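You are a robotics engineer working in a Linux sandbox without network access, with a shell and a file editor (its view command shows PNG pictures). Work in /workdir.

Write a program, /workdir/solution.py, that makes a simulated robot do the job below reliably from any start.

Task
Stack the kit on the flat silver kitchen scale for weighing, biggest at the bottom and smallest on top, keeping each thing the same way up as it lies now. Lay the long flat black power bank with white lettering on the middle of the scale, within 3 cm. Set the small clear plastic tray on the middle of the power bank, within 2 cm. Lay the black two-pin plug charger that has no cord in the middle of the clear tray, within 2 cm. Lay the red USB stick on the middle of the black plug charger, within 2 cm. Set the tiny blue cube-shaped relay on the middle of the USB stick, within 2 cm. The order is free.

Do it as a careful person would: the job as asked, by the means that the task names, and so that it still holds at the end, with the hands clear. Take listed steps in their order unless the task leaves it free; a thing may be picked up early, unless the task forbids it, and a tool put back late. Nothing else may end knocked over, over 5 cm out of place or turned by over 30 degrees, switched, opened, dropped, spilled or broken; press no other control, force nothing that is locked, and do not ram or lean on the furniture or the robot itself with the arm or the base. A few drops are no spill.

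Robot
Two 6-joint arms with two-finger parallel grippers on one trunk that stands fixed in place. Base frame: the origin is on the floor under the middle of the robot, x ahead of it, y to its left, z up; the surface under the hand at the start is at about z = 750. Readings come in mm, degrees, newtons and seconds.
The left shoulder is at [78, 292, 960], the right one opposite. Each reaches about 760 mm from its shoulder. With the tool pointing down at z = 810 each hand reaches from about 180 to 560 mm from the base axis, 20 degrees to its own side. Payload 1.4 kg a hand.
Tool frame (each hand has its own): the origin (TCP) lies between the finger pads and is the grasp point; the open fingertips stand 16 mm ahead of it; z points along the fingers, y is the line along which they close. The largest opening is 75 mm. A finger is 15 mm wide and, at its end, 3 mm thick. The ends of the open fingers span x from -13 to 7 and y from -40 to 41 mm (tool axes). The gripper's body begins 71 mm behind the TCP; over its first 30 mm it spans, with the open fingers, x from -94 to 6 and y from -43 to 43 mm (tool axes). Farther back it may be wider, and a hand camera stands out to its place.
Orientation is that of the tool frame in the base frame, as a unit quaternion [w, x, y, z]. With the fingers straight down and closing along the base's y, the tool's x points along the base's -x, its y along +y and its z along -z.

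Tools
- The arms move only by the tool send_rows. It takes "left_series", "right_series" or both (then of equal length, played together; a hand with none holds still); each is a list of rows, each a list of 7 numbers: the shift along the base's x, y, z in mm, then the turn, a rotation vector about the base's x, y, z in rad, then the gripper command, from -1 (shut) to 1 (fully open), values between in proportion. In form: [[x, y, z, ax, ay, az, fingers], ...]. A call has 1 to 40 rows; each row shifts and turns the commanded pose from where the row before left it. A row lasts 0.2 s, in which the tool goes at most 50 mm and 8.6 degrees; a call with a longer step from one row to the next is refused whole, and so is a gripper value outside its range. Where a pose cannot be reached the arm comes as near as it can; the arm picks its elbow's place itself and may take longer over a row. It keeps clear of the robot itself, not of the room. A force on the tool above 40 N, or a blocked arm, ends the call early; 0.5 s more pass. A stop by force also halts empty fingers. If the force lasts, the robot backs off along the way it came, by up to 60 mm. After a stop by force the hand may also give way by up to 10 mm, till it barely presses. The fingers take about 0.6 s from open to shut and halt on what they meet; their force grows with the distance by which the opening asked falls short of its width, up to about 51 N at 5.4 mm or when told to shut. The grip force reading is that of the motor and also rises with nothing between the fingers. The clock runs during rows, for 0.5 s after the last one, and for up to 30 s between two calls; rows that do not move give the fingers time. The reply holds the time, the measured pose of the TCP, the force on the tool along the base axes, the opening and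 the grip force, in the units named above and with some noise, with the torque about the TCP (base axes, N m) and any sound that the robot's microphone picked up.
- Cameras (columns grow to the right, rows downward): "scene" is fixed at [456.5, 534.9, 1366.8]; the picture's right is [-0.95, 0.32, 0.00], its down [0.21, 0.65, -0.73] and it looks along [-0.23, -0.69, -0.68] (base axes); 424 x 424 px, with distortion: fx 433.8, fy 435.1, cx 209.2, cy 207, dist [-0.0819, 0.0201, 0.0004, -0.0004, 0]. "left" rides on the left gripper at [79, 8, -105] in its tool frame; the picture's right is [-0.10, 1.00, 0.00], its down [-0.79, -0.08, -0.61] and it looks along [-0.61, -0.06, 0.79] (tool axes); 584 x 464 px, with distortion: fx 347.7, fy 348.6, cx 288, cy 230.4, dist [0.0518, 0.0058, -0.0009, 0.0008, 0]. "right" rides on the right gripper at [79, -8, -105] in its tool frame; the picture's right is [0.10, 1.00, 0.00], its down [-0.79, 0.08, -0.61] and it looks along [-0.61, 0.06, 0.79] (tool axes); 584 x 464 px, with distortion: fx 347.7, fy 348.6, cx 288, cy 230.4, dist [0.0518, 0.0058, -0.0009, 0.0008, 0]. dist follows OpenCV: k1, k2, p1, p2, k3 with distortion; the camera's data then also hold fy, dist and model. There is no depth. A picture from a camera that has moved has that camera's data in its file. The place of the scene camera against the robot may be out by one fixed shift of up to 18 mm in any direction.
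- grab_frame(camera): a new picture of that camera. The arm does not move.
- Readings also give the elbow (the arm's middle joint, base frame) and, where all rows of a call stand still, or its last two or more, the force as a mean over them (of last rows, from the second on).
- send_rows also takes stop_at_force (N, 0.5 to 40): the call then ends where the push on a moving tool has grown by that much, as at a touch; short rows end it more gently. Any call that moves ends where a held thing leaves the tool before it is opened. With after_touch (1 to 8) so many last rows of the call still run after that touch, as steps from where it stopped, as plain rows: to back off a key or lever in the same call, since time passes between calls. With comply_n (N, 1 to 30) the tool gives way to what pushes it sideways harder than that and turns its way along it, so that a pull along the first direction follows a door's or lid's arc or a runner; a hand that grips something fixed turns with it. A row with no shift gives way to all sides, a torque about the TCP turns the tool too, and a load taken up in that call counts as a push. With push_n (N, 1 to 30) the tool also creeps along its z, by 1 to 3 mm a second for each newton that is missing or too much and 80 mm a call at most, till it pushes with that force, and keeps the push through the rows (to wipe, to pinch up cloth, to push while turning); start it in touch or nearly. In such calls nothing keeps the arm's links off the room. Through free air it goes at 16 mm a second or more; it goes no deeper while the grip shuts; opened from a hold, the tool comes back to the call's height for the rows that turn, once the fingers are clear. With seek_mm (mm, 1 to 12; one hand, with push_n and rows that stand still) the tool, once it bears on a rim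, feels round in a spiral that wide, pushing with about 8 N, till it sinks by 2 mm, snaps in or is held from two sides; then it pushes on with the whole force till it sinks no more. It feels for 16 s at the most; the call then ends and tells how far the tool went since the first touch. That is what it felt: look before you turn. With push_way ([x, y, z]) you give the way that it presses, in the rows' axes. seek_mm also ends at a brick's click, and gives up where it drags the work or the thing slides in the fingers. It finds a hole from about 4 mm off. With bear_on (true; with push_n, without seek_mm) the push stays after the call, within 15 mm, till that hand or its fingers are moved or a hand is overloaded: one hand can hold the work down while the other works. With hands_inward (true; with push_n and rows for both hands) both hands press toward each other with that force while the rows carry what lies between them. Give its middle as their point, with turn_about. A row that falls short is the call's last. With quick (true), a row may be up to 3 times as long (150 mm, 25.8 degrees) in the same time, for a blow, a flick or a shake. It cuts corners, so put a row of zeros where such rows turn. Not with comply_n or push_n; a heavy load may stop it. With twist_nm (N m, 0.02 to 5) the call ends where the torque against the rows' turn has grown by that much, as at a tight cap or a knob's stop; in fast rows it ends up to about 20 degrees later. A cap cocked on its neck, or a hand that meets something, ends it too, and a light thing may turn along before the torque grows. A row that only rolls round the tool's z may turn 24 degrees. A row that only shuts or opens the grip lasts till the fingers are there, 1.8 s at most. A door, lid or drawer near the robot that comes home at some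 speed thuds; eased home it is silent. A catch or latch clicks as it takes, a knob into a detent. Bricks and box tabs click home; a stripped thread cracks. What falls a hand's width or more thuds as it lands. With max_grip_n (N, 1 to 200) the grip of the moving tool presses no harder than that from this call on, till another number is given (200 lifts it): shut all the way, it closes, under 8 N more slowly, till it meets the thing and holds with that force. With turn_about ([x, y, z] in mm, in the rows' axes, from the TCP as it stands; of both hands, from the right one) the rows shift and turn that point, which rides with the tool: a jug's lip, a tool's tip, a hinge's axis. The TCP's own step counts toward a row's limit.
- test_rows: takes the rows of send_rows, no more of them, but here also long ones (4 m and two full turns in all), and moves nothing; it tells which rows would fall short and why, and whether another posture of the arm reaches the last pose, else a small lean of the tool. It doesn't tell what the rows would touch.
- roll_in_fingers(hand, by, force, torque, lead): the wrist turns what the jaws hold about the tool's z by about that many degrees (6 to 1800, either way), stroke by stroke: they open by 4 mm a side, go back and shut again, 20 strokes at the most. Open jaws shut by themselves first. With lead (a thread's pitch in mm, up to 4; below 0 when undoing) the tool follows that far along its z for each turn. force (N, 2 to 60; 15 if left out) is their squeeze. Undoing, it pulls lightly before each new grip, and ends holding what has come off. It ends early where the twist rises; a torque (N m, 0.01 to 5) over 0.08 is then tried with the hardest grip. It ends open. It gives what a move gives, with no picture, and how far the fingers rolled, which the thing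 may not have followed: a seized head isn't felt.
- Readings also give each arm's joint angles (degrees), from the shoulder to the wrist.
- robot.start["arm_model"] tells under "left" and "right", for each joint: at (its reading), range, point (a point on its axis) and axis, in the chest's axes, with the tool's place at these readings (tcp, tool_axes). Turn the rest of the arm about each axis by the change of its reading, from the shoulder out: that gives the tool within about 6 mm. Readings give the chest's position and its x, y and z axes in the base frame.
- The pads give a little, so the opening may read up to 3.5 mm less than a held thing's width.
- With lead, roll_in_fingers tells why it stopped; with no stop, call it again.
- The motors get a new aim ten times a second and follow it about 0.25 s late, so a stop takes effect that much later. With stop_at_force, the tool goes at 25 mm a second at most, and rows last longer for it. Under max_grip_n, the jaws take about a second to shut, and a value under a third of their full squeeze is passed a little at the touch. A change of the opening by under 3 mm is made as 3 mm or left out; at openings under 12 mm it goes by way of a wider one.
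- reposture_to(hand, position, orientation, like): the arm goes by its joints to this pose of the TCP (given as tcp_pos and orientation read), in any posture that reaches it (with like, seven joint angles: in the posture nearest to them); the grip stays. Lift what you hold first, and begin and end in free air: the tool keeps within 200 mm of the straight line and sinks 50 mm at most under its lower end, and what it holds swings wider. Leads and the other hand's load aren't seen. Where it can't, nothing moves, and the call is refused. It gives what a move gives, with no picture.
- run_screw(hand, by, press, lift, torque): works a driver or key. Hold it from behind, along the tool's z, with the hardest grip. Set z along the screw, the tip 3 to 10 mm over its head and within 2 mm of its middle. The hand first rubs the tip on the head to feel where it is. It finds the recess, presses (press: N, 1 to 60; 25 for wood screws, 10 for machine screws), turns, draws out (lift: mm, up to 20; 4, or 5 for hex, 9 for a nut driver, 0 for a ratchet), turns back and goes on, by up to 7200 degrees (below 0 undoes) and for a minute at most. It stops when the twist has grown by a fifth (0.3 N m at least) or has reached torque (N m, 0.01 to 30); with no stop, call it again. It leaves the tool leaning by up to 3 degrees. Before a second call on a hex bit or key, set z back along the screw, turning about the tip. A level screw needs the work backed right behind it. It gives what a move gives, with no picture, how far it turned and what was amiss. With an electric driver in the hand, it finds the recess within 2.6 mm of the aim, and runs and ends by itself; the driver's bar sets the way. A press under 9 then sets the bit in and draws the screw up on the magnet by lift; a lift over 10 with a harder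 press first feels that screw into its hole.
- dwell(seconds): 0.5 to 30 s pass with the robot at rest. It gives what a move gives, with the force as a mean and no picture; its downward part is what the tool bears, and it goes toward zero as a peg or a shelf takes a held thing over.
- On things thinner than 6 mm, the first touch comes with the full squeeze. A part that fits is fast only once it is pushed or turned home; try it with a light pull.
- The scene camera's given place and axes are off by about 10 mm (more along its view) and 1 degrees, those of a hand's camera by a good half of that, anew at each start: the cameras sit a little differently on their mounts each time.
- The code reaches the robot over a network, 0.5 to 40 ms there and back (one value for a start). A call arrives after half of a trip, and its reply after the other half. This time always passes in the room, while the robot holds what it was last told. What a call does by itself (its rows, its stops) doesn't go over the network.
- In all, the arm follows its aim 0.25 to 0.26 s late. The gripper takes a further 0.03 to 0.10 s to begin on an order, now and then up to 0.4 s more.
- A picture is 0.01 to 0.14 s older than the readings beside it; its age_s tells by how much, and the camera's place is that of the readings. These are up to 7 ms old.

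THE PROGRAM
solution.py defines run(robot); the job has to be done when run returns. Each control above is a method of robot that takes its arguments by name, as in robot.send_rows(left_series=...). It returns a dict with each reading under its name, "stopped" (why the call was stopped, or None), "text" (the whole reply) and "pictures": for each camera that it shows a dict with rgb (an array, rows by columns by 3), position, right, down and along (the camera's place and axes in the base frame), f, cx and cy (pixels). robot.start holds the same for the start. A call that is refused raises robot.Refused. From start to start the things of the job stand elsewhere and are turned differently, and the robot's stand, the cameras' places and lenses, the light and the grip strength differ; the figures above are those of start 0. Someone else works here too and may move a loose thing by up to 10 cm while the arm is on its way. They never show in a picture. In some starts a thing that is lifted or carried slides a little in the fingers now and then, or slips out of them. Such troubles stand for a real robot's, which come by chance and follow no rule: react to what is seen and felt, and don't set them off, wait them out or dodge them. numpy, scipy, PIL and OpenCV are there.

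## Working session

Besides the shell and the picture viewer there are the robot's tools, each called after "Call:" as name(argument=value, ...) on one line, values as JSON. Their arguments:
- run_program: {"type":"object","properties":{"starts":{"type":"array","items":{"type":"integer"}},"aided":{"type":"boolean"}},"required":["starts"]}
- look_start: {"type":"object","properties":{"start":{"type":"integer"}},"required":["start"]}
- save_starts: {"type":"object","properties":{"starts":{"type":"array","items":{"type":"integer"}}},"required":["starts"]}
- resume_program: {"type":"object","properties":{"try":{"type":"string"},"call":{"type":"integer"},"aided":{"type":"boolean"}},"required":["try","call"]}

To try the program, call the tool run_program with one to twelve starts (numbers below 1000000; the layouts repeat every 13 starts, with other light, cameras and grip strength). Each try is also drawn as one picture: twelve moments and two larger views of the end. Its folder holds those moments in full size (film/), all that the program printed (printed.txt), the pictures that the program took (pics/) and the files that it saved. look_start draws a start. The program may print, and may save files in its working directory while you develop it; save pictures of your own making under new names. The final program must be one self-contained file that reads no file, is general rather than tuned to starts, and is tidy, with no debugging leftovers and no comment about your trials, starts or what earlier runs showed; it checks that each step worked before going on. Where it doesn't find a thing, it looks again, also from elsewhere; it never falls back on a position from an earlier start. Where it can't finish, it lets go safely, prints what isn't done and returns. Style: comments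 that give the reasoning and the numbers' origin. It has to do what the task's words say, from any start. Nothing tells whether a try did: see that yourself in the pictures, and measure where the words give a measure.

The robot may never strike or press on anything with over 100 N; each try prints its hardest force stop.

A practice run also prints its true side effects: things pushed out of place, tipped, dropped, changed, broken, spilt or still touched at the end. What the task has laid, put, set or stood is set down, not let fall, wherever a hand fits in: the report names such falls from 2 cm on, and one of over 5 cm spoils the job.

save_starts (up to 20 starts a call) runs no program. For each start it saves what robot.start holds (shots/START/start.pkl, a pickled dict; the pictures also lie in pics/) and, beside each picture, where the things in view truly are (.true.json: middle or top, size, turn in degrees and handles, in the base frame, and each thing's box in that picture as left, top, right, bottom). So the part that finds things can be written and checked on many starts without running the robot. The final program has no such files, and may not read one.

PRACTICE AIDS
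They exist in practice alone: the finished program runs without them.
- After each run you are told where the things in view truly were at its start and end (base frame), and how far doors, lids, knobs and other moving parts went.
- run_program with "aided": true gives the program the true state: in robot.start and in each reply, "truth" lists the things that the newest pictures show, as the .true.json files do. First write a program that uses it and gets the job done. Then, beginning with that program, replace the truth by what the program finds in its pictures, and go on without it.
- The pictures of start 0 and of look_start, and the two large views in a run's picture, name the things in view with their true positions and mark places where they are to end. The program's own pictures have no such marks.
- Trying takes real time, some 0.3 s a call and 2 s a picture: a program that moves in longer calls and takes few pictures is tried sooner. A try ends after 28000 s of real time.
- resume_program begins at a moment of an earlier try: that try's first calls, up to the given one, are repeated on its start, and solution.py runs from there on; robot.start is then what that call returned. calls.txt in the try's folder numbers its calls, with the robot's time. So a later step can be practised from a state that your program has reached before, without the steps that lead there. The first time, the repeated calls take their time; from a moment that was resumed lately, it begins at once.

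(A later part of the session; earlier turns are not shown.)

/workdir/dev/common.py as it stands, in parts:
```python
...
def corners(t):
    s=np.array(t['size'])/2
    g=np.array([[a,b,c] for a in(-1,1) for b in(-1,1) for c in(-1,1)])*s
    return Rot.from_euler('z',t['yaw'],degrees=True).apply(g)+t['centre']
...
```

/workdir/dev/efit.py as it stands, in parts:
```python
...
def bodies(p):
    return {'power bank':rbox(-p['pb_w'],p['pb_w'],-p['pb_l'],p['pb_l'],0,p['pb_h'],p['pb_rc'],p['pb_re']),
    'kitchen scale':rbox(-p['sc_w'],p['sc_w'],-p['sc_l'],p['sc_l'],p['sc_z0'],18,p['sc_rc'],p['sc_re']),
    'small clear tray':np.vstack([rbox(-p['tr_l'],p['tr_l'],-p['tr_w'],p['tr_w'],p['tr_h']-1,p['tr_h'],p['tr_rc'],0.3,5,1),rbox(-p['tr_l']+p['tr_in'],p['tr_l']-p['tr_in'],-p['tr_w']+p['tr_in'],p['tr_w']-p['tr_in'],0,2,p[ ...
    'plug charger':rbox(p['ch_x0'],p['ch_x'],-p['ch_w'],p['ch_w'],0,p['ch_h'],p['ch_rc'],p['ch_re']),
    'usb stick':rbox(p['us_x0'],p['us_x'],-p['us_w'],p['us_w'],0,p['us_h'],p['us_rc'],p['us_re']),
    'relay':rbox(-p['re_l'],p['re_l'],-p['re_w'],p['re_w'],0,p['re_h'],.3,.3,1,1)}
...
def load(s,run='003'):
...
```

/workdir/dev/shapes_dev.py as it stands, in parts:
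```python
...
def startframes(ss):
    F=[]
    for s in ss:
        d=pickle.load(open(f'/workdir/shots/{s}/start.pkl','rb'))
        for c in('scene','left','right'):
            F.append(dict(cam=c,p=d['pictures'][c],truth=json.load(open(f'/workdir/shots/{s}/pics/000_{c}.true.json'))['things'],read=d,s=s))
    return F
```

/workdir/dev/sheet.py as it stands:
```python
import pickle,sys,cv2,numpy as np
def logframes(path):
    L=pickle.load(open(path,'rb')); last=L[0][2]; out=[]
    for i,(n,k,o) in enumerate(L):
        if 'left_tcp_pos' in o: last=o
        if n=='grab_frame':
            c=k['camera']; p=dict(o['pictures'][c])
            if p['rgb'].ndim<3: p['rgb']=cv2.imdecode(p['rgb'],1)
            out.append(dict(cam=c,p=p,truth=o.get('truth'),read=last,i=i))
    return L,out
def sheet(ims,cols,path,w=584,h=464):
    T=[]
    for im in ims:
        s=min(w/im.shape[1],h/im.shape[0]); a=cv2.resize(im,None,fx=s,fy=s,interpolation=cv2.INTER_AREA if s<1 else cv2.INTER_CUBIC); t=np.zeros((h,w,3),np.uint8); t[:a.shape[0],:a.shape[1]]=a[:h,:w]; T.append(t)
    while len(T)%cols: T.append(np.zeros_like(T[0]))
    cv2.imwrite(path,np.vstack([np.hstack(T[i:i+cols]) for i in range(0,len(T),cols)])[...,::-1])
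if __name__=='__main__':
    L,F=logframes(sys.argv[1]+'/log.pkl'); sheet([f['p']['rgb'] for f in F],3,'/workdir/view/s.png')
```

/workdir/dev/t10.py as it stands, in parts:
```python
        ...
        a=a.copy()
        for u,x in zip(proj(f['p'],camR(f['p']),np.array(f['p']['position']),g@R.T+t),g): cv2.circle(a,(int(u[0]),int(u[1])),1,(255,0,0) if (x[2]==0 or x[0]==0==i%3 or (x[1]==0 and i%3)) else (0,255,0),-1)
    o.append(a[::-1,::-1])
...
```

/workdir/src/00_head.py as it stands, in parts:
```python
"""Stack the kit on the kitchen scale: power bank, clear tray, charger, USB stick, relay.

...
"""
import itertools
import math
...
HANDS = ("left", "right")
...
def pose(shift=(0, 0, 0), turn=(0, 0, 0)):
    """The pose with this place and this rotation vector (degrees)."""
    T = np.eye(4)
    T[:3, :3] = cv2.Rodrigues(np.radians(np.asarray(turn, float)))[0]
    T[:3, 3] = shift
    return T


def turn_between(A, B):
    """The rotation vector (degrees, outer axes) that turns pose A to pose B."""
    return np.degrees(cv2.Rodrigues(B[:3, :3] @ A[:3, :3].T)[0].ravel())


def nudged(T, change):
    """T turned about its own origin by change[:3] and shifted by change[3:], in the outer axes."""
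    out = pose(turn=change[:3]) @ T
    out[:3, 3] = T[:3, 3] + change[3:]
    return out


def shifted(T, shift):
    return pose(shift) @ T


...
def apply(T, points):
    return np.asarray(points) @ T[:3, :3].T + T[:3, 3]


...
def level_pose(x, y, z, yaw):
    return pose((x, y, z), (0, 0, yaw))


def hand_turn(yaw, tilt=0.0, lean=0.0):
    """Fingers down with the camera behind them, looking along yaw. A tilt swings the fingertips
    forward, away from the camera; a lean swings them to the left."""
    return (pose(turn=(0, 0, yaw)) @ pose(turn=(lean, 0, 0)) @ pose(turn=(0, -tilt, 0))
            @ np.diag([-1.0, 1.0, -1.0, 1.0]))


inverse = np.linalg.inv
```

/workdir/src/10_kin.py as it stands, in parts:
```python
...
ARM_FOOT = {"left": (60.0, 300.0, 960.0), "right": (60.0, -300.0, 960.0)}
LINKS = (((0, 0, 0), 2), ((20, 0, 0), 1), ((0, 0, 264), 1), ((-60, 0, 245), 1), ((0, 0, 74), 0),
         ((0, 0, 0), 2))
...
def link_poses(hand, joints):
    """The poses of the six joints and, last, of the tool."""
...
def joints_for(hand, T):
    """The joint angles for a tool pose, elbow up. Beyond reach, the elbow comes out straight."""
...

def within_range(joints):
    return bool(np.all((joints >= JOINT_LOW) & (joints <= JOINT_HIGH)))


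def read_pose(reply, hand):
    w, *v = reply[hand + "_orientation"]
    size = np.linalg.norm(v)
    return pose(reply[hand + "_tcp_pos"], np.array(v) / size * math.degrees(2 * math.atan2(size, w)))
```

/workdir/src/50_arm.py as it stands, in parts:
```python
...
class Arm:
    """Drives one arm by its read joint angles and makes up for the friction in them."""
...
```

```bash
cd /workdir && cat > src/20_things.py <<'EOF'
# ---------------------------------------------------------------- the things

def rounded_box(back, front, half, low, high, corner, edge):
    """Points on a box whose upright corners and level edges are rounded with these two radii."""
    points = []
    for middle, up in ((low + edge, -1), (high - edge, 1)):
        for rise in np.radians([0, 30, 60, 90]):
            radius = corner - edge + edge * math.cos(rise)
            for x, y, first in ((front - corner, half - corner, 0), (back + corner, half - corner, 90),
                                (back + corner, corner - half, 180), (front - corner, corner - half, 270)):
                points += [(x + radius * math.cos(a), y + radius * math.sin(a), middle + up * edge * math.sin(rise))
                           for a in np.radians(np.linspace(first, first + 90, 6))]
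    return np.array(points)


@dataclass(eq=False)
class Thing:
    """A thing's frame has its origin under its middle, x along its length and z up."""
    name: str
    size: tuple           # length (with pins or plug), width, height
    body: np.ndarray      # points whose hull is the outline in a picture, without pins or plug
    shade: tuple          # weights of red, green and blue that are higher inside the outline than outside
    parent: object = None  # what carries it: another thing, a hand's name, or None for the desk
    anchor: object = None  # its pose on the parent, before the filter's correction; None until found


def make_things():
    """The scale and the kit, in the order of the stack. Sizes and radii are measured."""
    return [
        Thing("kitchen scale", (220, 170, 18), rounded_box(-109.3, 109.3, 84.1, 11.5, 18, 19, 1), None),
        Thing("power bank", (140, 68, 16), rounded_box(-69.8, 69.8, 33.8, 0, 15.9, 8, 5), (-1, 0, 0.35)),
        Thing("clear tray", (85, 50, 24), rounded_box(-41.5, 41.5, 23.6, 0, 24.4, 4, 0.4), (-0.6, 0, 1)),
        Thing("plug charger", (62, 36, 24), rounded_box(-30.9, 11.7, 17.7, 0, 23.5, 6, 3.4), (-1, 0, 0.35)),
        Thing("USB stick", (58, 18, 9), rounded_box(-28.8, 15.6, 9.1, 0, 9.1, 3.9, 3.6), (0.4, -1, 0)),
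        Thing("relay", (19, 15.5, 15.2), rounded_box(-9.4, 9.4, 7.7, 0, 15, 0.3, 0.3), (-1, 0, 0.8)),
    ]


# A finger's outline as the hand's camera sees it, in tool axes with y counted from the pad (measured):
# root, knee, outer and inner corner of the tip, the tip's far corner, and the far edge's upper end.
FINGER = np.array([(10.3, 22.5, -53.6), (9.55, 6.66, -13.7), (8.35, 2.58, 15.1), (7.13, 0.2, 15.9),
                   (-4.34, -0.06, 14.6), (-48.3, 1.2, -38.2)])
TIP = 16.0


def finger(width, side):
    return (FINGER + (0, width / 2, 0)) * (1, side, 1)


EOF
cat > src/30_view.py <<'EOF'
# ---------------------------------------------------------------- one picture

def camera_pose(picture):
    T = pose(picture["position"])
    left, _, right = np.linalg.svd(np.array([picture["right"], picture["down"], picture["along"]]).T)
    T[:3, :3] = left @ right
    return T


def sample(image, pixels):
    """The image's values at pixels of any shape (..., n, 2); zero outside of it."""
    rows = pixels.reshape(-1, *pixels.shape[-2:]).astype(np.float32)
    parts = [cv2.remap(image, rows[i:i + 30000], None, cv2.INTER_LINEAR) for i in range(0, len(rows), 30000)]
    return np.concatenate(parts).reshape(pixels.shape[:-1] + image.shape[2:])


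class View:
    """A picture with its lens. Points are in the camera's axes."""

    def __init__(self, camera, picture):
        self.camera, self.picture = camera, picture
        self.rgb = cv2.GaussianBlur(picture["rgb"].astype(np.float32), (0, 0), 0.7)
        self.logs = np.log(cv2.GaussianBlur(self.rgb, (0, 0), 0.8) + 4)
        self.open = np.zeros(self.rgb.shape[:2], np.uint8)   # 1 where the picture shows the room
        self.open[4:-4, 4:-4] = 1

    def pixels(self, points):
        lens = self.picture
        depth = np.maximum(points[..., 2], 1)
        x, y = np.clip(points[..., 0] / depth, -3, 3), np.clip(points[..., 1] / depth, -3, 3)
        k1, k2, p1, p2, _ = lens["dist"]
        r2 = x * x + y * y
        radial = 1 + r2 * (k1 + r2 * k2)
        return np.stack([lens["f"] * (x * radial + 2 * p1 * x * y + p2 * (r2 + 2 * x * x)) + lens["cx"],
                         lens["fy"] * (y * radial + 2 * p2 * x * y + p1 * (r2 + 2 * y * y)) + lens["cy"]], -1)

    def shows(self, pixels):
        return sample(self.open, pixels) > 0

    def mask_gripper(self, tool, width):
        """Shut out the hand's own fingers and all that lies behind their roots."""
        shapes = [np.array([(8, -90, -50), (8, 90, -50), (-60, 90, -90), (-60, -90, -90)])]
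        for side in (1, -1):
            edge = finger(width, side)
            heel = edge[5] + (0, 0, -25)
            shapes += [edge[1:5], np.array([edge[0], edge[1], edge[4], edge[5], heel])]
        covered = np.zeros_like(self.open)
        for shape in shapes:
            cv2.fillConvexPoly(covered, cv2.convexHull(self.pixels(apply(tool, shape)).astype(np.int32)), 1)
        self.open[cv2.dilate(covered, np.ones((11, 11), np.uint8)) > 0] = 0

    def line(self, corners, count):
        """Points spaced evenly in the picture along a chain of corners: the points, their pixels,
        and the normals in the picture that point to the chain's left."""
        rays = np.c_[corners[:, :2], np.ones(len(corners))] / np.maximum(corners[:, 2:], 1)
        along = np.r_[0, np.cumsum(np.linalg.norm(np.diff(rays[:, :2], axis=0), axis=1))]
        ends = []
        for part in (0.5, 0.51):
            at = np.array([np.interp((np.arange(count) + part) / count * along[-1], along, r) for r in rays.T]).T
            ends.append(np.c_[at[:, :2], np.ones(count)] / at[:, 2:])
        pixels = self.pixels(ends[0])
        step = self.pixels(ends[1]) - pixels
        step /= np.linalg.norm(step, axis=1, keepdims=True) + 1e-12
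        return ends[0], pixels, step[:, ::-1] * (1, -1)

    def outline(self, body, count=None):
        """The same for the rim of a convex body, with the normals pointing outward."""
        flat = (body[:, :2] / np.maximum(body[:, 2:], 1)).astype(np.float32)
        ring = cv2.convexHull(flat, returnPoints=False)[:, 0]
        count = count or int(np.clip(cv2.arcLength(flat[ring], True) * self.picture["f"] / 5, 16, 160))
        return self.line(body[np.r_[ring, ring[0]]], count)

    def edges(self, pixels, normals, shade, reach):
        """For each pixel, how far along its normal the best edge within reach lies, and how strong it
        is against the brightness there. Without a shade, any change of colour is an edge."""
        steps = np.arange(-math.ceil(reach) - 1, math.ceil(reach) + 1.1, 0.5)
        spots = pixels[:, None] + normals[:, None] * steps[:, None]
        across = normals[:, None, ::-1] * (1, -1)
        profile = sum(sample(self.rgb, spots + across * k) for k in (-1.5, 0, 1.5)) / 3
        fall, steps = profile[:, :-2] - profile[:, 2:], steps[1:-1]
        fall = np.linalg.norm(fall, axis=2) if shade is None else fall @ np.array(shade, np.float32)
        peak = (fall[:, 1:-1] >= fall[:, :-2]) & (fall[:, 1:-1] >= fall[:, 2:]) & self.shows(spots)[:, 2:-2]
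        merit = fall[:, 1:-1] * peak * np.exp(-0.5 * (steps[1:-1] / reach) ** 2)
        rows, best = np.arange(len(pixels)), merit.argmax(1) + 1
        before, top, after = (fall[rows, best + k] for k in (-1, 0, 1))
        offsets = steps[best] + 0.25 * np.clip((before - after) / np.minimum(before - 2 * top + after, -1e-6), -1, 1)
        return offsets, top * (merit.max(1) > 0) / (profile[rows, best + 1].mean(1) + 20)


def pixel_slopes(view, points, origin):
    """How the points' pixels move (n x 2 x 6) as their body is nudged about its origin."""
    moves = [np.cross(np.radians(axis), points - origin) for axis in np.eye(3)] + list(np.eye(3))
    return np.stack([(view.pixels(points + 0.01 * move) - view.pixels(points)) / 0.01 for move in moves], -1)


def behind(points, T, thing):
    """Which points (camera axes) are hidden by a thing that has the pose T in the camera."""
    back = inverse(T)
    eye, ray = back[:3, 3], apply(back, points) - back[:3, 3] + 1e-9
    low, high = (thing.body.min(0) - (1, 1, -1) - eye) / ray, (thing.body.max(0) + (1, 1, 0.5) - eye) / ray
    enter, leave = np.minimum(low, high).max(1), np.maximum(low, high).min(1)
    return (enter < leave) & (enter < 1) & (leave > 0)


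EOF
cat > src/40_world.py <<'EOF'
# ---------------------------------------------------------------- what is known of the room

# What may be wrong in an arm's readings, as (expected values, standard deviations). Poses are a turn in
# degrees and a shift. The sizes come from fitting this model to pictures of things at known places.
ARM_ERRORS = {
    "foot": ([0] * 6, [0.7, 1.0, 0.7, 15, 15, 15]),
    "joints": ([0] * 6, [0.5, 0.7, 0.7, 3, 3, 3]),
    "sag": ([0, 1.2, 0.4, 8, 7, 0], [0.01, 1, 1, 4, 4, 4]),     # degrees per metre of the hand's lever
    "mount": ([0] * 6, [0.4, 0.4, 0.4, 6, 6, 6]),
    "rest": ([0] * 6, [0.12, 0.12, 0.12, 0.6, 0.6, 0.6]),      # unexplained; changes as the arm moves
}
SCENE_ERRORS = ([0] * 6, [1, 1, 1, 12, 12, 12])
ON_DESK = np.array([0.05, 0.05, 4, 4, 4, 0.05])                # a thing just found: level, at the desk's height


def difference(A, B):
    """The change that nudges pose A to pose B."""
    return np.r_[turn_between(A, B), (B - A)[:3, 3]]


class World:
    """A Kalman filter over the errors of the arms and cameras and the poses of the things."""

    def __init__(self, start, arms):
        self.arms, self.things = arms, make_things()
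        self.scene = camera_pose(start["pictures"]["scene"])
        self.mounts = {h: inverse(read_pose(start, h)) @ camera_pose(start["pictures"][h]) for h in HANDS}
        self.last_looked = {h: arms[h].joints for h in HANDS}
        priors = {(h, part): prior for h in HANDS for part, prior in ARM_ERRORS.items()}
        priors["scene"] = SCENE_ERRORS
        priors.update({thing: ([0] * 6, ON_DESK) for thing in self.things})
        self.slot = {key: slice(6 * i, 6 * i + 6) for i, key in enumerate(priors)}
        self.state = np.concatenate([mean for mean, _ in priors.values()]).astype(float)
        self.cov = np.diag(np.concatenate([spread for _, spread in priors.values()]) ** 2.0)
        # However wrong the joints are, the fingertips lie within some millimetres of their reading.
        for hand in HANDS:
            joints = joints_for(hand, shifted(hand_turn(0), (380, ARM_FOOT[hand][1] * 0.7, 850)))
            (T,), (slopes,) = self.linearised(lambda x: [self.tool(hand, x, joints)], self.state)
            miss = (link_poses(hand, joints)[-1] - T)[:3, 3]
            self.state, self.cov = self.corrected(self.state, slopes[3:] / 8, miss / 8)

    # -- poses, for the best estimate or for another state x

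    def tool(self, hand, x=None, joints=None):
        """Where the tool truly is when the joints read so (as they do now, if left out)."""
        x = self.state if x is None else x
        joints = self.arms[hand].joints if joints is None else joints
        foot, offsets, sag, _, rest = (x[self.slot[hand, part]] for part in ARM_ERRORS)
        T = link_poses(hand, joints + offsets + sag * hand_levers(hand, tuple(joints)))[-1]
        base = pose(ARM_FOOT[hand])
        return nudged(nudged(base, foot) @ inverse(base) @ T, rest)

    def joints_to_read(self, hand, T):
        """What the joints have to read for the tool to be truly at T."""
        wanted = joints = joints_for(hand, T)
        for _ in range(3):
            joints = joints + wanted - joints_for(hand, self.tool(hand, joints=joints))
        return joints

    def mount(self, hand, x):
        return nudged(self.mounts[hand], x[self.slot[hand, "mount"]])

    def camera(self, name, x=None):
        x = self.state if x is None else x
        if name == "scene":
            return nudged(self.scene, x[self.slot["scene"]])
        return self.tool(name, x) @ self.mount(name, x)

    def frame(self, carrier, x=None):
        """The pose of a thing, of a hand's tool, or (None) of the room."""
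        x = self.state if x is None else x
        if carrier is None:
            return np.eye(4)
        if carrier in HANDS:
            return self.tool(carrier, x)
        return self.frame(carrier.parent, x) @ carrier.anchor @ nudged(np.eye(4), x[self.slot[carrier]])

    @property
    def known(self):
        return [thing for thing in self.things if thing.anchor is not None]

    # -- the filter

    def linearised(self, poses_for, x):
        """Some poses at the state x, and for each how it changes with the state (6 x n)."""
        poses = poses_for(x)
        slopes = [[difference(A, B) / 0.02 for A, B in zip(poses, poses_for(x + step))]
                  for step in np.eye(len(x)) * 0.02]
        return poses, np.transpose(slopes, (1, 2, 0))

    def corrected(self, x, slopes, misses):
        """State and covariance after measurements of unit variance that were linearised at x."""
        information = slopes.T @ slopes
        cov = np.linalg.solve(np.eye(len(x)) + self.cov @ information, self.cov)
        cov = (cov + cov.T) / 2
        return self.state + cov @ slopes.T @ (misses + slopes @ (x - self.state)), cov

    def loosen(self, key, spread, keep=1.0):
        """Keep that share of a part of the state and add fresh doubt to it."""
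        slot = self.slot[key]
        self.state[slot] *= keep
        self.cov[slot] *= keep
        self.cov[:, slot] *= keep
        self.cov[slot, slot] += np.diag(np.square(spread))

    def put(self, thing, parent, T, spread):
        """Forget where the thing was: it is at T, carried by the parent."""
        thing.parent, thing.anchor = parent, inverse(self.frame(parent)) @ T
        self.loosen(thing, spread, keep=0.0)

    # -- pictures

    def view(self, camera, picture):
        if camera in HANDS:
            arm = self.arms[camera]
            # The unexplained error is a new one after some 30 degrees of travel in the joints.
            keep = math.exp(-np.abs(arm.joints - self.last_looked[camera]).sum() / 30) * 0.97
            self.loosen((camera, "rest"), np.array(ARM_ERRORS["rest"][1]) * math.sqrt(1 - keep ** 2), keep)
            self.last_looked[camera] = arm.joints
        return View(camera, picture)

    def fit_fingers(self, view):
        """The fingers are fixed to the tool, so their outline tells how the camera sits on it."""
        hand = view.camera

        def outline(tool):
            lines = []
            for side in (1, -1):
                edge = apply(tool, finger(self.arms[hand].width, side))
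                for i, first, last, count in ((0, 0.25, 0.97, 16), (1, 0.08, 0.92, 10), (2, 0.2, 0.8, 2),
                                              (3, 0.2, 0.85, 5), (4, 0.02, 0.6, 22)):
                    ends = np.array([edge[i] + (edge[i + 1] - edge[i]) * part for part in (first, last)])
                    lines.append(view.line(ends[::-side], count))
            return [np.concatenate(part) for part in zip(*lines)]

        x, slot = self.state.copy(), self.slot[hand, "mount"]
        if np.trace(self.cov[slot, slot]) > 20:
            points, _, normals = outline(inverse(self.mount(hand, x)))
            shifts = np.mgrid[-18:19:1.5, -18:19:1.5, -21:22:3].reshape(3, -1).T
            pixels = view.pixels(points - shifts[:, None])
            red = cv2.GaussianBlur(view.logs[..., 0], (0, 0), 1)
            score = np.tanh(3 * (sample(red, pixels + 3 * normals) - sample(red, pixels - 3 * normals)))
            best = shifts[(score * view.shows(pixels)).mean(1).argmax()]
            x[slot][3:] += self.mount(hand, x)[:3, :3] @ best
        for reach in (6, 4, 2, 2):
            (tool,), (slopes,) = self.linearised(lambda x: [inverse(self.mount(hand, x))], x)
            points, pixels, normals = outline(tool)
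            offsets, strength = view.edges(pixels, normals, (-1, -0.3, 0), reach)
            rows = np.einsum("nij,ni->nj", pixel_slopes(view, points, tool[:3, 3]), normals) @ slopes
            weights = 0.7 * (strength > 0.05) / np.hypot(1, offsets / (reach / 4))
            x, cov = self.corrected(x, rows * weights[:, None], offsets * weights)
        share = np.mean((np.abs(offsets) < 1) & (strength > 0.05))
        if share > 0.6:
            self.state, self.cov = x, cov
        return share

    def _outlines(self, view, things, x):
        """For each thing, the part of its outline that the picture should show: pixels, normals,
        the pixels' slopes against the state, and the share of the whole outline."""
        def in_camera(x):
            back = inverse(self.camera(view.camera, x))
            return [back @ self.frame(thing, x) for thing in self.known]

        poses, slopes = (dict(zip(self.known, part)) for part in self.linearised(in_camera, x))
        found = {}
        for thing in things:
            body = apply(poses[thing], thing.body)
            if body[:, 2].min() < 20:
                continue
            points, pixels, normals = view.outline(body)
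            seen = view.shows(pixels)
            for other in self.known:
                if other is not thing and other.name != "clear tray" and other is not thing.parent:
                    seen &= ~behind(points, poses[other], other)
            if seen.sum() >= 8:
                moves = pixel_slopes(view, points[seen], poses[thing][:3, 3]) @ slopes[thing]
                found[thing] = pixels[seen], normals[seen], moves, seen.mean()
        return found

    def _rough_match(self, view, things):
        """A state that brings the outlines near their places: the best on a grid along the three
        directions in which the doubt of the state moves them the most."""
        outlines = self._outlines(view, things, self.state)
        if not outlines:
            return self.state
        root = np.linalg.cholesky(self.cov + 1e-9 * np.eye(len(self.cov)))
        moves = np.concatenate([m.reshape(-1, len(root)) / math.sqrt(len(m) * len(outlines))
                                for _, _, m, _ in outlines.values()]) @ root
        _, spreads, ways = np.linalg.svd(moves, full_matrices=False)
        grid = np.array(list(itertools.product(*[np.linspace(-3.5, 3.5, 2 * int(s * 3.5 / 3) + 1) * (s > 6 / 7)
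                                                 for s in spreads[:3]])))
        changes = root @ ways[:3].T
        score = -0.03 * np.square(grid).sum(1)
        for thing, (pixels, normals, moves, share) in outlines.items():
            few = slice(None, None, max(1, len(pixels) // 24))
            spots = pixels[few] + np.einsum("nik,gk->gni", moves[few] @ changes, grid)
            score += share * (contrast(view, thing, spots - 3 * normals[few], spots + 3 * normals[few])).mean(1)
        return self.state + changes @ grid[score.argmax()]

    def fit(self, view, things=None):
        """Fit the things' outlines to the picture and learn from those that match. Returns, for each
        thing that the picture should show, the share of its outline in view and the share of that
        which lies on an edge."""
        things, report = self.known if things is None else things, {}
        while things:
            x, cov, shares = self._rough_match(view, things), self.cov, {}
            for reach in (9, 6, 4, 2.5, 2):
                rows, misses, shares = [], [], {}
                for thing, (pixels, normals, moves, seen) in self._outlines(view, things, x).items():
                    slopes = np.einsum("nij,ni->nj", moves, normals)
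                    doubt = math.sqrt(np.einsum("ni,ij,nj->n", slopes, self.cov, slopes).mean())
                    offsets, strength = view.edges(pixels, normals, thing.shade, min(reach, 2 + 3 * doubt))
                    strong = strength > 0.02
                    # Errors along one outline hang together, so it counts as 25 points at the most.
                    weights = min(1, 5 / math.sqrt(len(pixels))) * strong / np.hypot(0.7, offsets / (reach / 2.5))
                    rows.append(slopes * weights[:, None])
                    misses.append(offsets * weights)
                    shares[thing] = seen, np.mean(strong & (np.abs(offsets) < 1.2))
                if not rows:
                    return report
                x, cov = self.corrected(x, np.concatenate(rows), np.concatenate(misses))
            report.update(shares)
            worst = min(shares, key=lambda thing: shares[thing][1])
            if shares[worst][1] >= 0.5:
                self.state, self.cov = x, cov
                break
            things = [thing for thing in shares if thing is not worst]
        return report


def contrast(view, thing, inner, outer):
    step = sample(view.logs, inner) - sample(view.logs, outer)
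    w = {"kitchen scale": (-1, -1, 2), "clear tray": (-3, -2, 5), "power bank": (-2, -.5, 1), "plug charger": (-2, -.5, 1),
         "USB stick": (2, -3, 0), "relay": (-1.5, 0, 1.5)}[thing.name]
    return np.tanh(step @ np.array(w, np.float32) * 1.5) * view.shows(inner) * view.shows(outer)


EOF
python - <<'EOF'
s=open('/workdir/src/10_kin.py').read()
s=s.replace('''def within_range''','''@functools.lru_cache(64)
def hand_levers(hand, joints):
    """The lever (m) with which the hand's weight turns each joint."""
    *links, tool = link_poses(hand, joints)
    middle = apply(tool, (-30, 0, -100))
    return np.array([np.cross(middle - T[:3, 3], (0, 0, -0.001)) @ T[:3, axis] for T, (_, axis) in zip(links, LINKS)])


def within_range''')
open('/workdir/src/10_kin.py','w').write(s)
s=open('/workdir/src/00_head.py').read().replace('import itertools','import functools\nimport itertools')
open('/workdir/src/00_head.py','w').write(s)
EOF
cat > dev/h.py <<'EOF'
import sys,glob,json,pickle,time,os; sys.path.insert(0,'/workdir/dev')
from sheet import *
exec(''.join(open(f).read() for f in sorted(glob.glob('/workdir/src/[0-9]*.py'))))
np.set_printoptions(precision=2,suppress=True,linewidth=200)
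TN={'kitchen scale':('kitchen scale',90),'power bank':('power bank',90),'clear tray':('small clear tray',0),'plug charger':('plug charger',0),'USB stick':('usb stick',0),'relay':('relay',0)}
def truth_of(s): 
    T={}
    for c in('scene','left','right'):
        for t in json.load(open(f'/workdir/shots/{s}/pics/000_{c}.true.json'))['things']: T[t['name']]=t
    return T
def tpose(T,thing):
    n,a=TN[thing.name]; t=T[n]; return level_pose(t['centre'][0],t['centre'][1],t['foot_top_z'][0],t['yaw']+a)
class Fake:
    def __init__(s,st): s.start=st
def setup(st):
    arms={h:Arm(Fake(st),h) for h in HANDS}; return arms,World(st,arms)
def draw(W,view,scale=1,gamma=.6):
    im=(255*(view.picture['rgb']/255.)**gamma).astype(np.uint8); im=cv2.resize(im,None,fx=scale,fy=scale,interpolation=cv2.INTER_CUBIC)
    for t,(px,n,m,sh) in W._outlines(view,W.known,W.state).items():
        for u in px: cv2.circle(im,(int((u[0]+.5)*scale),int((u[1]+.5)*scale)),0 if scale<1.5 else 1,(0,255,0),-1)
    cs,_=cv2.findContours(cv2.resize(view.open,None,fx=scale,fy=scale,interpolation=cv2.INTER_NEAREST),cv2.RETR_LIST,cv2.CHAIN_APPROX_SIMPLE); cv2.drawContours(im,cs,-1,(90,90,255),1)
    return im
SURV=(15,17,19,20,21,22,23,24,25,26,29,31)
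EOF
cat > /tmp/a.py <<'EOF'
exec(open('/workdir/dev/h.py').read())
rng=np.random.default_rng(0)
for s in map(int,sys.argv[1:]):
    L,F=logframes(f'/workdir/runs/006_start{s}/log.pkl'); arms,W=setup(L[0][2]); T=truth_of(s); ims=[]; t0=time.time(); keep=[]
    for f in F:
        for t in f['truth']: T.setdefault(t['name'],t)
    for th in W.things: W.put(th,None,tpose(T,th),[.05,.05,1,.5,.5,.05])
    out=[]
    for f in F:
        for a in arms.values(): a.reply=f['read']
        v=W.view(f['cam'],f['p']); fs=0
        if f['cam']!='scene':
            fs=W.fit_fingers(v); v.mask_gripper(inverse(W.mount(f['cam'],W.state)),arms[f['cam']].width)
        r=W.fit(v); out.append(f['cam'][0]+'%d:'%(fs*10)+' '.join('%s%d'%(t.name[:2],b*10) for t,(a,b) in r.items()))
        ims.append(draw(W,v)); keep.append((f['cam'],f['p'],W.camera(f['cam']),v.open))
    print(s,round(time.time()-t0),' | '.join(out))
    print('  ',*[np.round(W.state[W.slot[h,k]],1) for h in HANDS for k in('foot','sag')])
    sheet(ims,3,f'/workdir/view/s{s}.png'); pickle.dump((keep,[W.frame(t) for t in W.things],T),open(f'/workdir/dev/truecam{s}.pkl','wb'))
EOF
export OMP_NUM_THREADS=1; python /tmp/a.py 15 17 19 20 21 22 > /tmp/o1 & python /tmp/a.py 23 24 25 26 29 31; wait; cat /tmp/o1
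```

```text
23 5 s0:ki10 po10 cl6 pl10 US5 re10 | l10:cl6 pl8 US10 re10 | l9:ki8 po10 cl6 pl10 US9 re10 | l9:ki8 po10 cl4 US10 | l9:cl8 pl10 re10 | r9:ki9 po10 | r10:ki9 po9 cl3 re10 | r5:ki8 po10 cl7 pl10 US9 re10 | r9:ki9
   [ 0.4 -0.4  0.3  9.7  0.9  1.3] [ 0.   1.5  0.6  9.3  7.  -0. ] [ 0.1 -1.   0.4  7.6  4.3 -0.1] [0.  1.5 0.5 8.4 7.3 0. ]
24 5 s0:ki10 po10 cl6 pl10 US10 re10 | l8:cl6 pl10 US9 re10 | l8:ki9 po10 cl7 pl10 re10 | l9:ki9 po10 cl5 pl9 | l9:po10 cl6 pl9 US9 re10 | r9:ki9 po10 | r9:ki10 po10 cl5 pl9 | r7:ki8 po10 cl5 pl10 re10 | r9:ki8 po10
   [ 0.1 -0.9  0.2 -0.9 -2.9  0. ] [ 0.   1.3  0.2  9.4  7.2 -0. ] [ -0.1  -0.7   0.3 -15.1   2.4   3.6] [0.  1.5 0.3 7.8 7.9 0. ]
25 6 s0:ki10 po10 cl4 pl10 US10 re10 | l8:re5 | l8:po10 cl3 pl10 US10 re10 | l8:ki9 po10 cl8 US10 re10 | l7:re10 | r10:ki9 po10 cl5 pl9 | r9:ki9 po10 cl6 pl10 US10 re10 | r6:cl7 pl7 US10 re10 | r9:ki9 po10
   [  0.1  -0.6   0.2 -20.   -0.5  -1. ] [ 0.   1.   0.3  7.3  7.1 -0. ] [-0.2 -0.6 -0.2  8.3  0.2 -1.7] [ 0.   1.3  0.5  7.6  7.3 -0. ]
26 5 s0:ki10 po10 cl7 pl10 US8 re10 | l8:cl8 US10 re10 | l7:ki9 po10 cl9 pl8 US9 re10 | l9:ki9 po10 cl5 pl9 US9 re10 | l8:cl6 US10 re10 | r9:ki8 po9 | r9:ki9 po10 cl5 pl8 US6 re10 | r5:ki9 po10 cl7 pl10 US8 re10 | r9:ki9 po10
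   [ 0.7 -0.7 -0.2  7.5 -5.7  0.7] [ 0.   1.3  0.6 10.4  7.2  0. ] [ 0.  -1.1 -0.1  4.3 -0.9  3.5] [ 0.   1.9  0.4  6.7  7.9 -0. ]
29 7 s0:ki10 po10 cl8 pl10 US9 re10 | l8:cl8 pl10 US10 | l8:ki7 po10 cl9 pl9 US10 | l9:ki7 po10 cl7 pl7 | l9:po10 cl8 pl8 US9 re10 | r10:ki7 po10 | r9:ki9 po10 pl10 US9 re10 | r4:ki9 po10 cl8 pl10 US8 re10 | r10:ki9 po9
   [-0.3 -0.8 -0.2 -3.4  2.9 -2.3] [ 0.   1.   0.3  5.3  7.4 -0. ] [-0.  -1.2 -0.5 -3.7 -3.5  4.8] [ 0.   1.8  0.3  6.8  7.8 -0. ]
31 6 s0:ki9 po10 cl9 pl10 US10 re10 | l8:cl7 pl9 US10 | l8:ki2 po10 cl7 pl10 US9 | l9:ki7 po10 cl7 pl8 | l9:po10 cl6 pl9 US10 re10 | r10:ki9 po10 cl3 | r9:ki9 po9 cl7 pl10 US6 | r4:ki9 po10 pl10 US8 re10 | r9:ki7 po10
   [-0.  -0.4  0.2 -8.2  0.5  1.8] [0.  1.2 0.3 8.2 7.6 0. ] [-0.  -0.5 -0.2 10.9  0.6  4.8] [0.  1.6 0.4 6.9 7.4 0. ]
15 5 s0:ki9 po10 cl8 pl10 US8 re10 | l10:po10 cl6 pl9 US10 re10 | l9:ki9 po10 cl8 pl9 US10 re10 | l9:ki8 po10 cl5 pl10 | l9:po9 cl8 pl10 US10 | r10:ki9 po10 | r9:ki9 po10 cl7 pl8 US9 | r4:ki9 po10 cl6 pl10 US8 | r10:ki9
   [-0.1 -1.   0.1  7.3  2.8 -2.6] [ 0.   1.2  0.5  9.6  7.2 -0. ] [-0.2 -1.8 -0.   6.5  0.8  3.6] [ 0.   2.2  0.4  8.4  7.2 -0. ]
17 5 s0:ki9 po7 cl9 pl7 US10 re10 | l7:cl7 US10 re10 | l9:ki8 po7 cl6 pl9 US10 re10 | l8:ki9 po6 cl6 pl9 | l9:cl4 US10 re10 | r9:ki9 po10 | r9:ki10 po10 cl6 pl9 US5 | r6:po10 cl6 US9 | r9:ki7 po10
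   [ 0.1  0.1 -0.2  3.6  3.7  2.5] [ 0.   1.1  0.5 10.5  7.4 -0. ] [ -0.1  -0.9  -0.2 -11.7   0.2   5.6] [ 0.   1.9  0.3  7.   7.8 -0. ]
19 5 s0:ki10 po10 cl7 pl6 US10 re9 | l9:po10 cl8 pl10 US10 | l9:ki9 po10 cl8 pl10 US10 | l9:ki9 po10 cl7 pl10 re9 | l8:po10 cl9 pl10 US7 | r9:ki9 po10 | r9:ki9 po10 pl9 US8 | r4:ki10 po10 cl6 pl9 | r10:ki9
   [-0.3 -0.9 -0.   6.9  0.9 -2.5] [0.  1.3 0.5 8.5 7.6 0. ] [-0.2 -0.8  0.1 17.   5.4  0.9] [0.  1.6 0.6 7.  7.5 0. ]
20 5 s0:ki10 po10 cl8 pl10 US10 re10 | l9:po10 cl6 pl8 US10 re9 | l9:ki5 po10 cl7 pl8 re10 | l9:ki7 po10 cl6 pl9 | l9:po10 cl6 pl10 US8 re10 | r9:ki9 | r9:ki9 po9 cl6 pl7 re10 | r7:ki9 po9 cl5 pl10 | r10:ki9
   [-0.  -1.1 -0.2 -5.2 -1.1 -0.6] [ 0.   1.4  0.4  6.   7.4 -0. ] [-0.4  0.3 -0.3 -0.2 -6.  13.2] [0.  1.9 0.4 7.7 7.3 0. ]
21 6 s0:ki10 po10 cl9 pl10 US10 re10 | l4:cl7 US10 re10 | l5:ki8 po9 cl8 pl9 US10 re10 | l9:ki10 po10 cl6 pl9 US10 re9 | l8:cl7 re10 | r9:ki9 po10 | r9:ki9 po9 cl5 pl10 re10 | r7:ki9 po10 cl5 pl10 US8 re10 | r9:ki7 po10
   [ 1.   0.1  0.1 30.7 -8.5 -0.2] [0.  1.2 0.8 9.2 7.5 0. ] [ 0.1 -0.9  0.1 -2.4  0.9  2.3] [ 0.   1.6  0.4  7.   7.8 -0. ]
22 6 s0:ki10 po10 cl8 pl10 US10 re10 | l5:cl6 US9 re10 | l7:ki7 po10 cl7 pl8 US10 re10 | l9:ki9 po10 cl4 pl9 re10 | l8:cl8 US10 re10 | r9:ki8 po9 cl6 | r9:ki9 po10 pl8 US8 re10 | r7:ki9 po10 cl8 pl10 US8 re8 | r9:ki9 po10
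   [  0.5  -0.3   0.6 -11.4   3.7   2.8] [ 0.   1.2  0.2  6.8  7.2 -0. ] [-0.5 -0.6 -0.3 12.8 -1.1  4.7] [ 0.   1.8  0.4  6.6  7.8 -0. ]
```

View /workdir/view/s21.png

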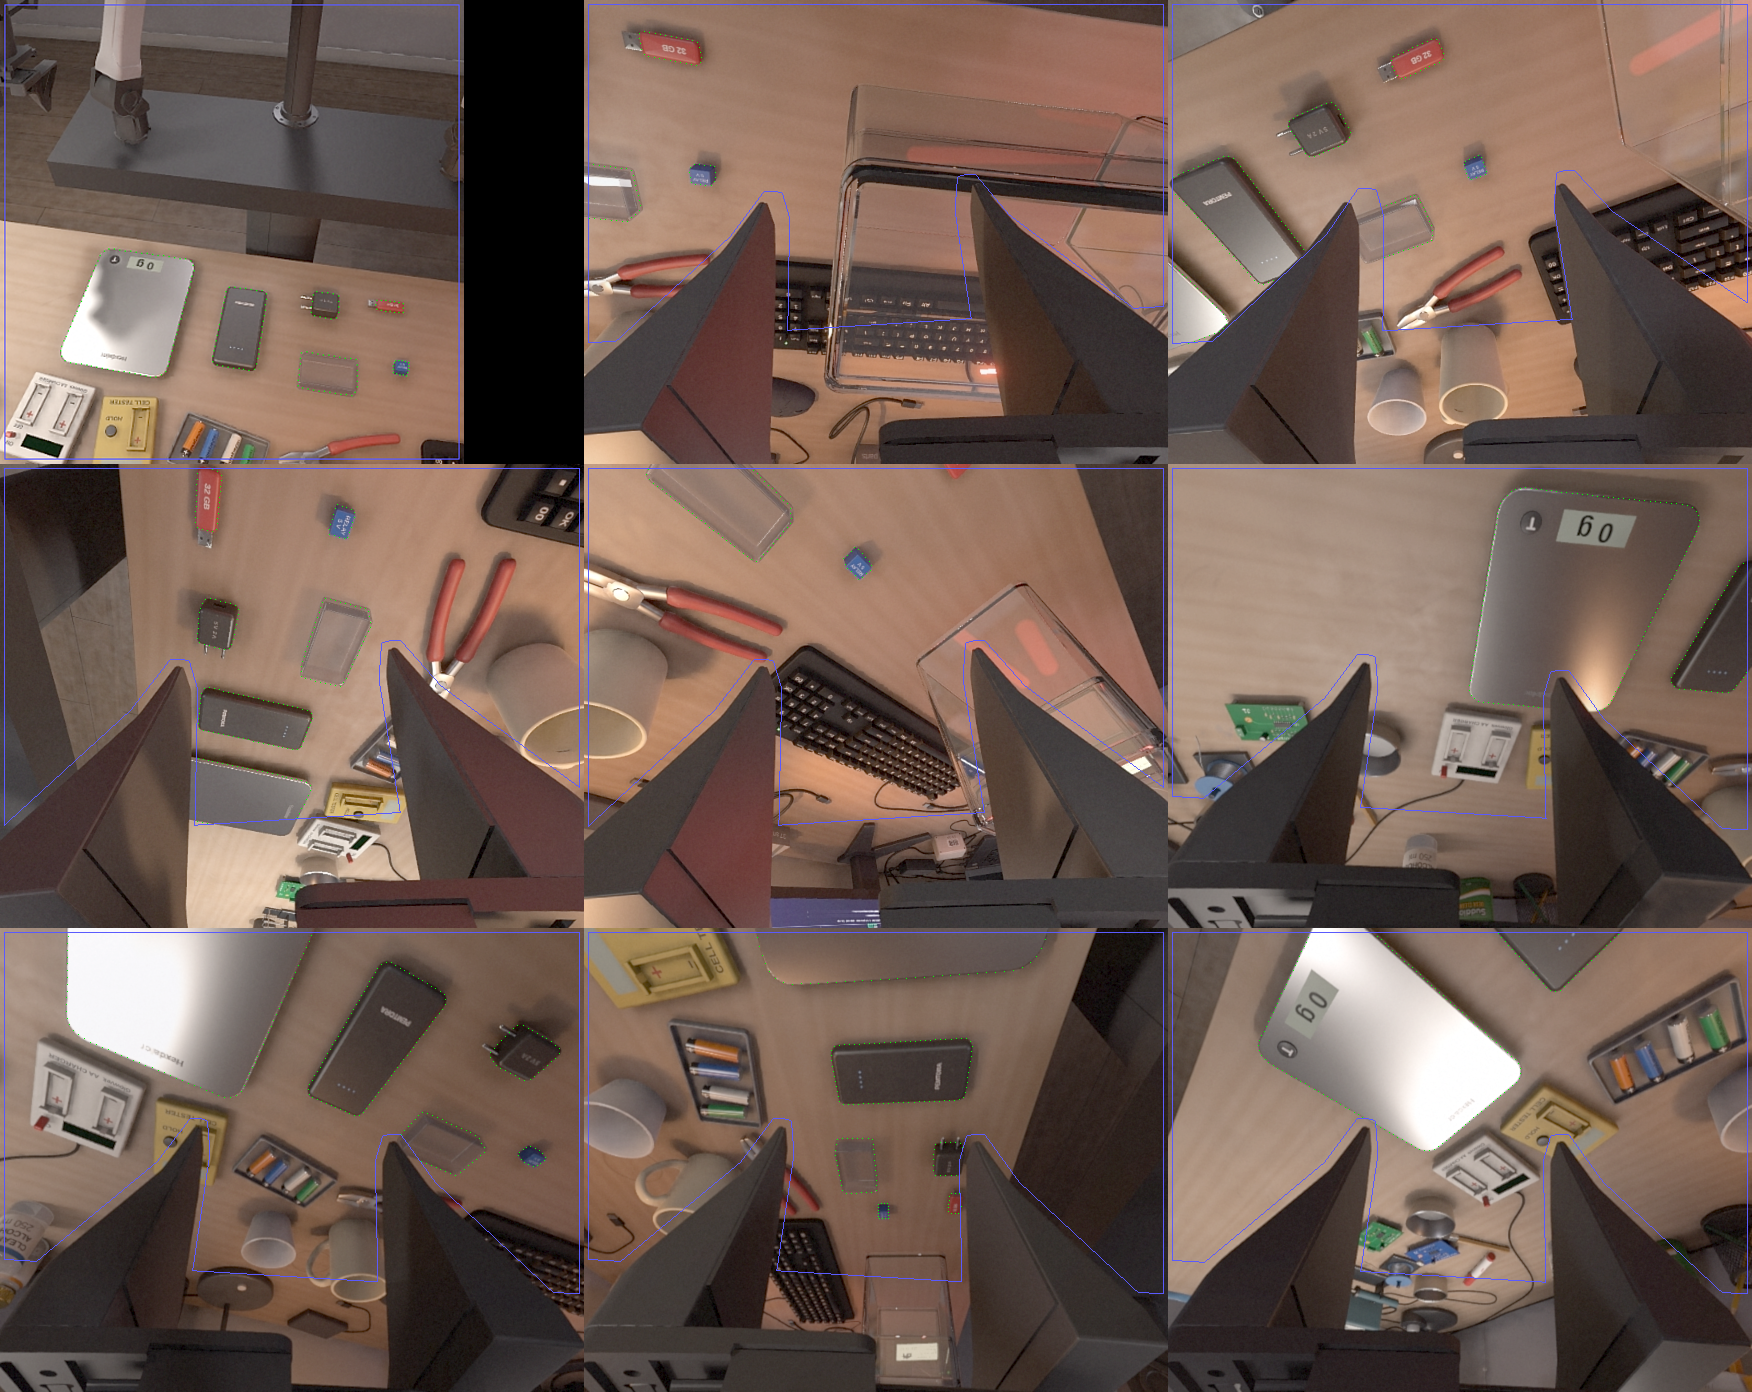

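```bash
cd /workdir && cat > /tmp/a.py <<'EOF'
exec(open('/workdir/dev/h.py').read())
import shapes_dev as sd
sp=pickle.load(open('/workdir/dev/shape_p.pkl','rb')); sp=sp if isinstance(sp,dict) else sp[0]; S=sd.shapes(sp)
things=make_things(); data=[]
for s in SURV:
    keep,poses,T=pickle.load(open(f'/workdir/dev/truecam{s}.pkl','rb'))
    for cam,p,C,op in keep: data.append(dict(s=s,cam=cam,p=p,C=C,G=camera_pose(p),open=op,poses=poses,T=T))
for f in sd.startframes(range(40)):
    if f['cam']!='scene': continue
    s=f['s']; T=truth_of(s); st=f['read']; arms,W=setup(st)
    try:
        for th in W.things: W.put(th,None,tpose(T,th),[.05,.05,1,.5,.5,.05])
    except KeyError as e: print(s,'missing',e); continue
    v=W.view('scene',f['p']); r=W.fit(v)
    data.append(dict(s=s,cam='scene0',p=f['p'],C=W.camera('scene'),G=camera_pose(f['p']),open=v.open,poses=[W.frame(t) for t in W.things],T=T,vis={t.name:b for t,(a,b) in r.items()}))
pickle.dump(data,open('/workdir/dev/det.pkl','wb'))
M=np.array([[0,1,0],[1,-1,0],[0,-1,1.]])
st={}
for d in data:
    v=View(d['cam'],d['p']); v.open=d['open']; B=inverse(d['C'])
    g=np.mgrid[390:570:6,-450:350:6,750:751].reshape(3,-1).T; px=v.pixels(apply(B,g))[None]; ok=v.shows(px)[0]
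    wood=np.median(sample(v.logs,px)[0][ok]@M.T,0); st.setdefault('wood',[]).append(wood[None])
    for th,P in zip(things,d['poses']):
        if d['cam']=='scene0' and d['vis'].get(th.name,0)<.6: continue
        pts,px,n=v.outline(apply(B@P,th.body),32)
        if v.shows(px[None]).mean()<.99: continue
        k=2.5; i=sample(v.logs,(px-k*n)[None])[0]@M.T; o=sample(v.logs,(px+k*n)[None])[0]@M.T; c=sample(v.logs,(px*.5+px.mean(0)*.5)[None])[0]@M.T
        key=th.name[:5]+' '+('scene' if 'scene' in d['cam'] else 'hand ')
        st.setdefault(key,[]).append(np.c_[i-o,c-o,o-wood])
for k in sorted(st):
    a=np.vstack(st[k]); p=np.percentile(a,[5,50,95],axis=0); print(k,len(st[k]),' '.join('%5.2f[%5.2f %5.2f]'%(p[1,j],p[0,j],p[2,j]) for j in range(a.shape[1])))
EOF
export OMP_NUM_THREADS=1; python /tmp/a.py
```

```text
USB s hand  38 -0.23[-0.56  0.09]  0.60[ 0.36  0.79]  0.10[-0.03  0.17] -0.11[-0.47  0.26]  0.66[ 0.20  0.88]  0.12[-0.05  0.20] -0.50[-1.00 -0.16]  0.09[-0.06  0.20] -0.00[-0.08  0.16]
USB s scene 50 -0.26[-0.54  0.18]  0.56[ 0.25  0.73]  0.11[-0.01  0.17] -0.22[-0.51  0.23]  0.55[ 0.20  0.76]  0.11[-0.00  0.17] -0.37[-0.74 -0.05]  0.12[-0.06  0.21] -0.01[-0.08  0.18]
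clear hand  34 -0.22[-0.38 -0.06] -0.05[-0.10 -0.02]  0.10[ 0.05  0.14] -0.15[-0.29  0.10] -0.06[-0.13 -0.01]  0.10[ 0.03  0.17] -0.01[-0.27  0.19]  0.02[-0.05  0.11] -0.01[-0.08  0.06]
clear scene 48 -0.21[-0.36 -0.06] -0.07[-0.13 -0.03]  0.12[ 0.08  0.18] -0.10[-0.24  0.16] -0.08[-0.17 -0.03]  0.12[ 0.06  0.21] -0.12[-0.29  0.04]  0.08[ 0.02  0.14] -0.03[-0.08  0.02]
kitch hand  4  0.70[-0.70  1.59] -0.15[-0.24 -0.08]  0.16[ 0.09  0.35]  0.72[-0.69  1.44] -0.17[-0.32 -0.11]  0.17[ 0.10  0.40] -0.33[-1.43  0.51]  0.01[-0.06  0.18] -0.01[-0.23  0.05]
kitch scene 52  0.38[-0.50  1.41] -0.18[-0.30 -0.10]  0.18[ 0.11  0.33]  0.27[-0.55  1.34] -0.19[-0.32 -0.12]  0.20[ 0.13  0.35] -0.03[-1.08  0.54] -0.03[-0.10  0.09]  0.01[-0.14  0.07]
plug  hand  44 -0.58[-1.09 -0.09] -0.06[-0.16  0.11]  0.09[-0.05  0.19] -0.46[-0.93  0.27] -0.14[-0.21  0.00]  0.14[ 0.03  0.24] -0.37[-1.12 -0.00]  0.02[-0.11  0.12] -0.00[-0.11  0.11]
plug  scene 52 -0.68[-1.11  0.23] -0.06[-0.18  0.11]  0.08[-0.08  0.18] -0.43[-0.89  0.33] -0.13[-0.22 -0.01]  0.15[ 0.03  0.22] -0.40[-1.05 -0.03]  0.05[-0.11  0.13] -0.01[-0.10  0.13]
power hand  20 -0.73[-1.02 -0.27] -0.06[-0.14  0.12]  0.09[-0.02  0.16] -0.50[-0.83  0.56] -0.12[-0.26 -0.02]  0.14[ 0.05  0.28] -0.15[-0.92  0.14] -0.00[-0.10  0.13] -0.01[-0.14  0.08]
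power scene 52 -0.65[-0.98 -0.23] -0.11[-0.17  0.03]  0.13[ 0.05  0.20] -0.53[-0.88 -0.06] -0.18[-0.26 -0.11]  0.19[ 0.13  0.30] -0.12[-0.60  0.20]  0.03[-0.05  0.11] -0.01[-0.12  0.05]
relay hand  45 -0.32[-0.91  0.03] -0.40[-0.60 -0.13]  0.66[ 0.45  0.82] -0.15[-0.86  0.22] -0.55[-0.70 -0.24]  0.71[ 0.48  0.89] -0.26[-0.77  0.02]  0.05[-0.05  0.13]  0.04[-0.04  0.14]
relay scene 52 -0.23[-0.72  0.20] -0.48[-0.61 -0.23]  0.65[ 0.42  0.78] -0.16[-0.69  0.25] -0.54[-0.65 -0.37]  0.68[ 0.45  0.80] -0.31[-0.58 -0.05]  0.11[ 0.04  0.17] -0.00[-0.06  0.09]
wood 148  4.46[ 4.03  4.79]  0.28[ 0.18  0.41] -0.24[-0.30 -0.18]
```

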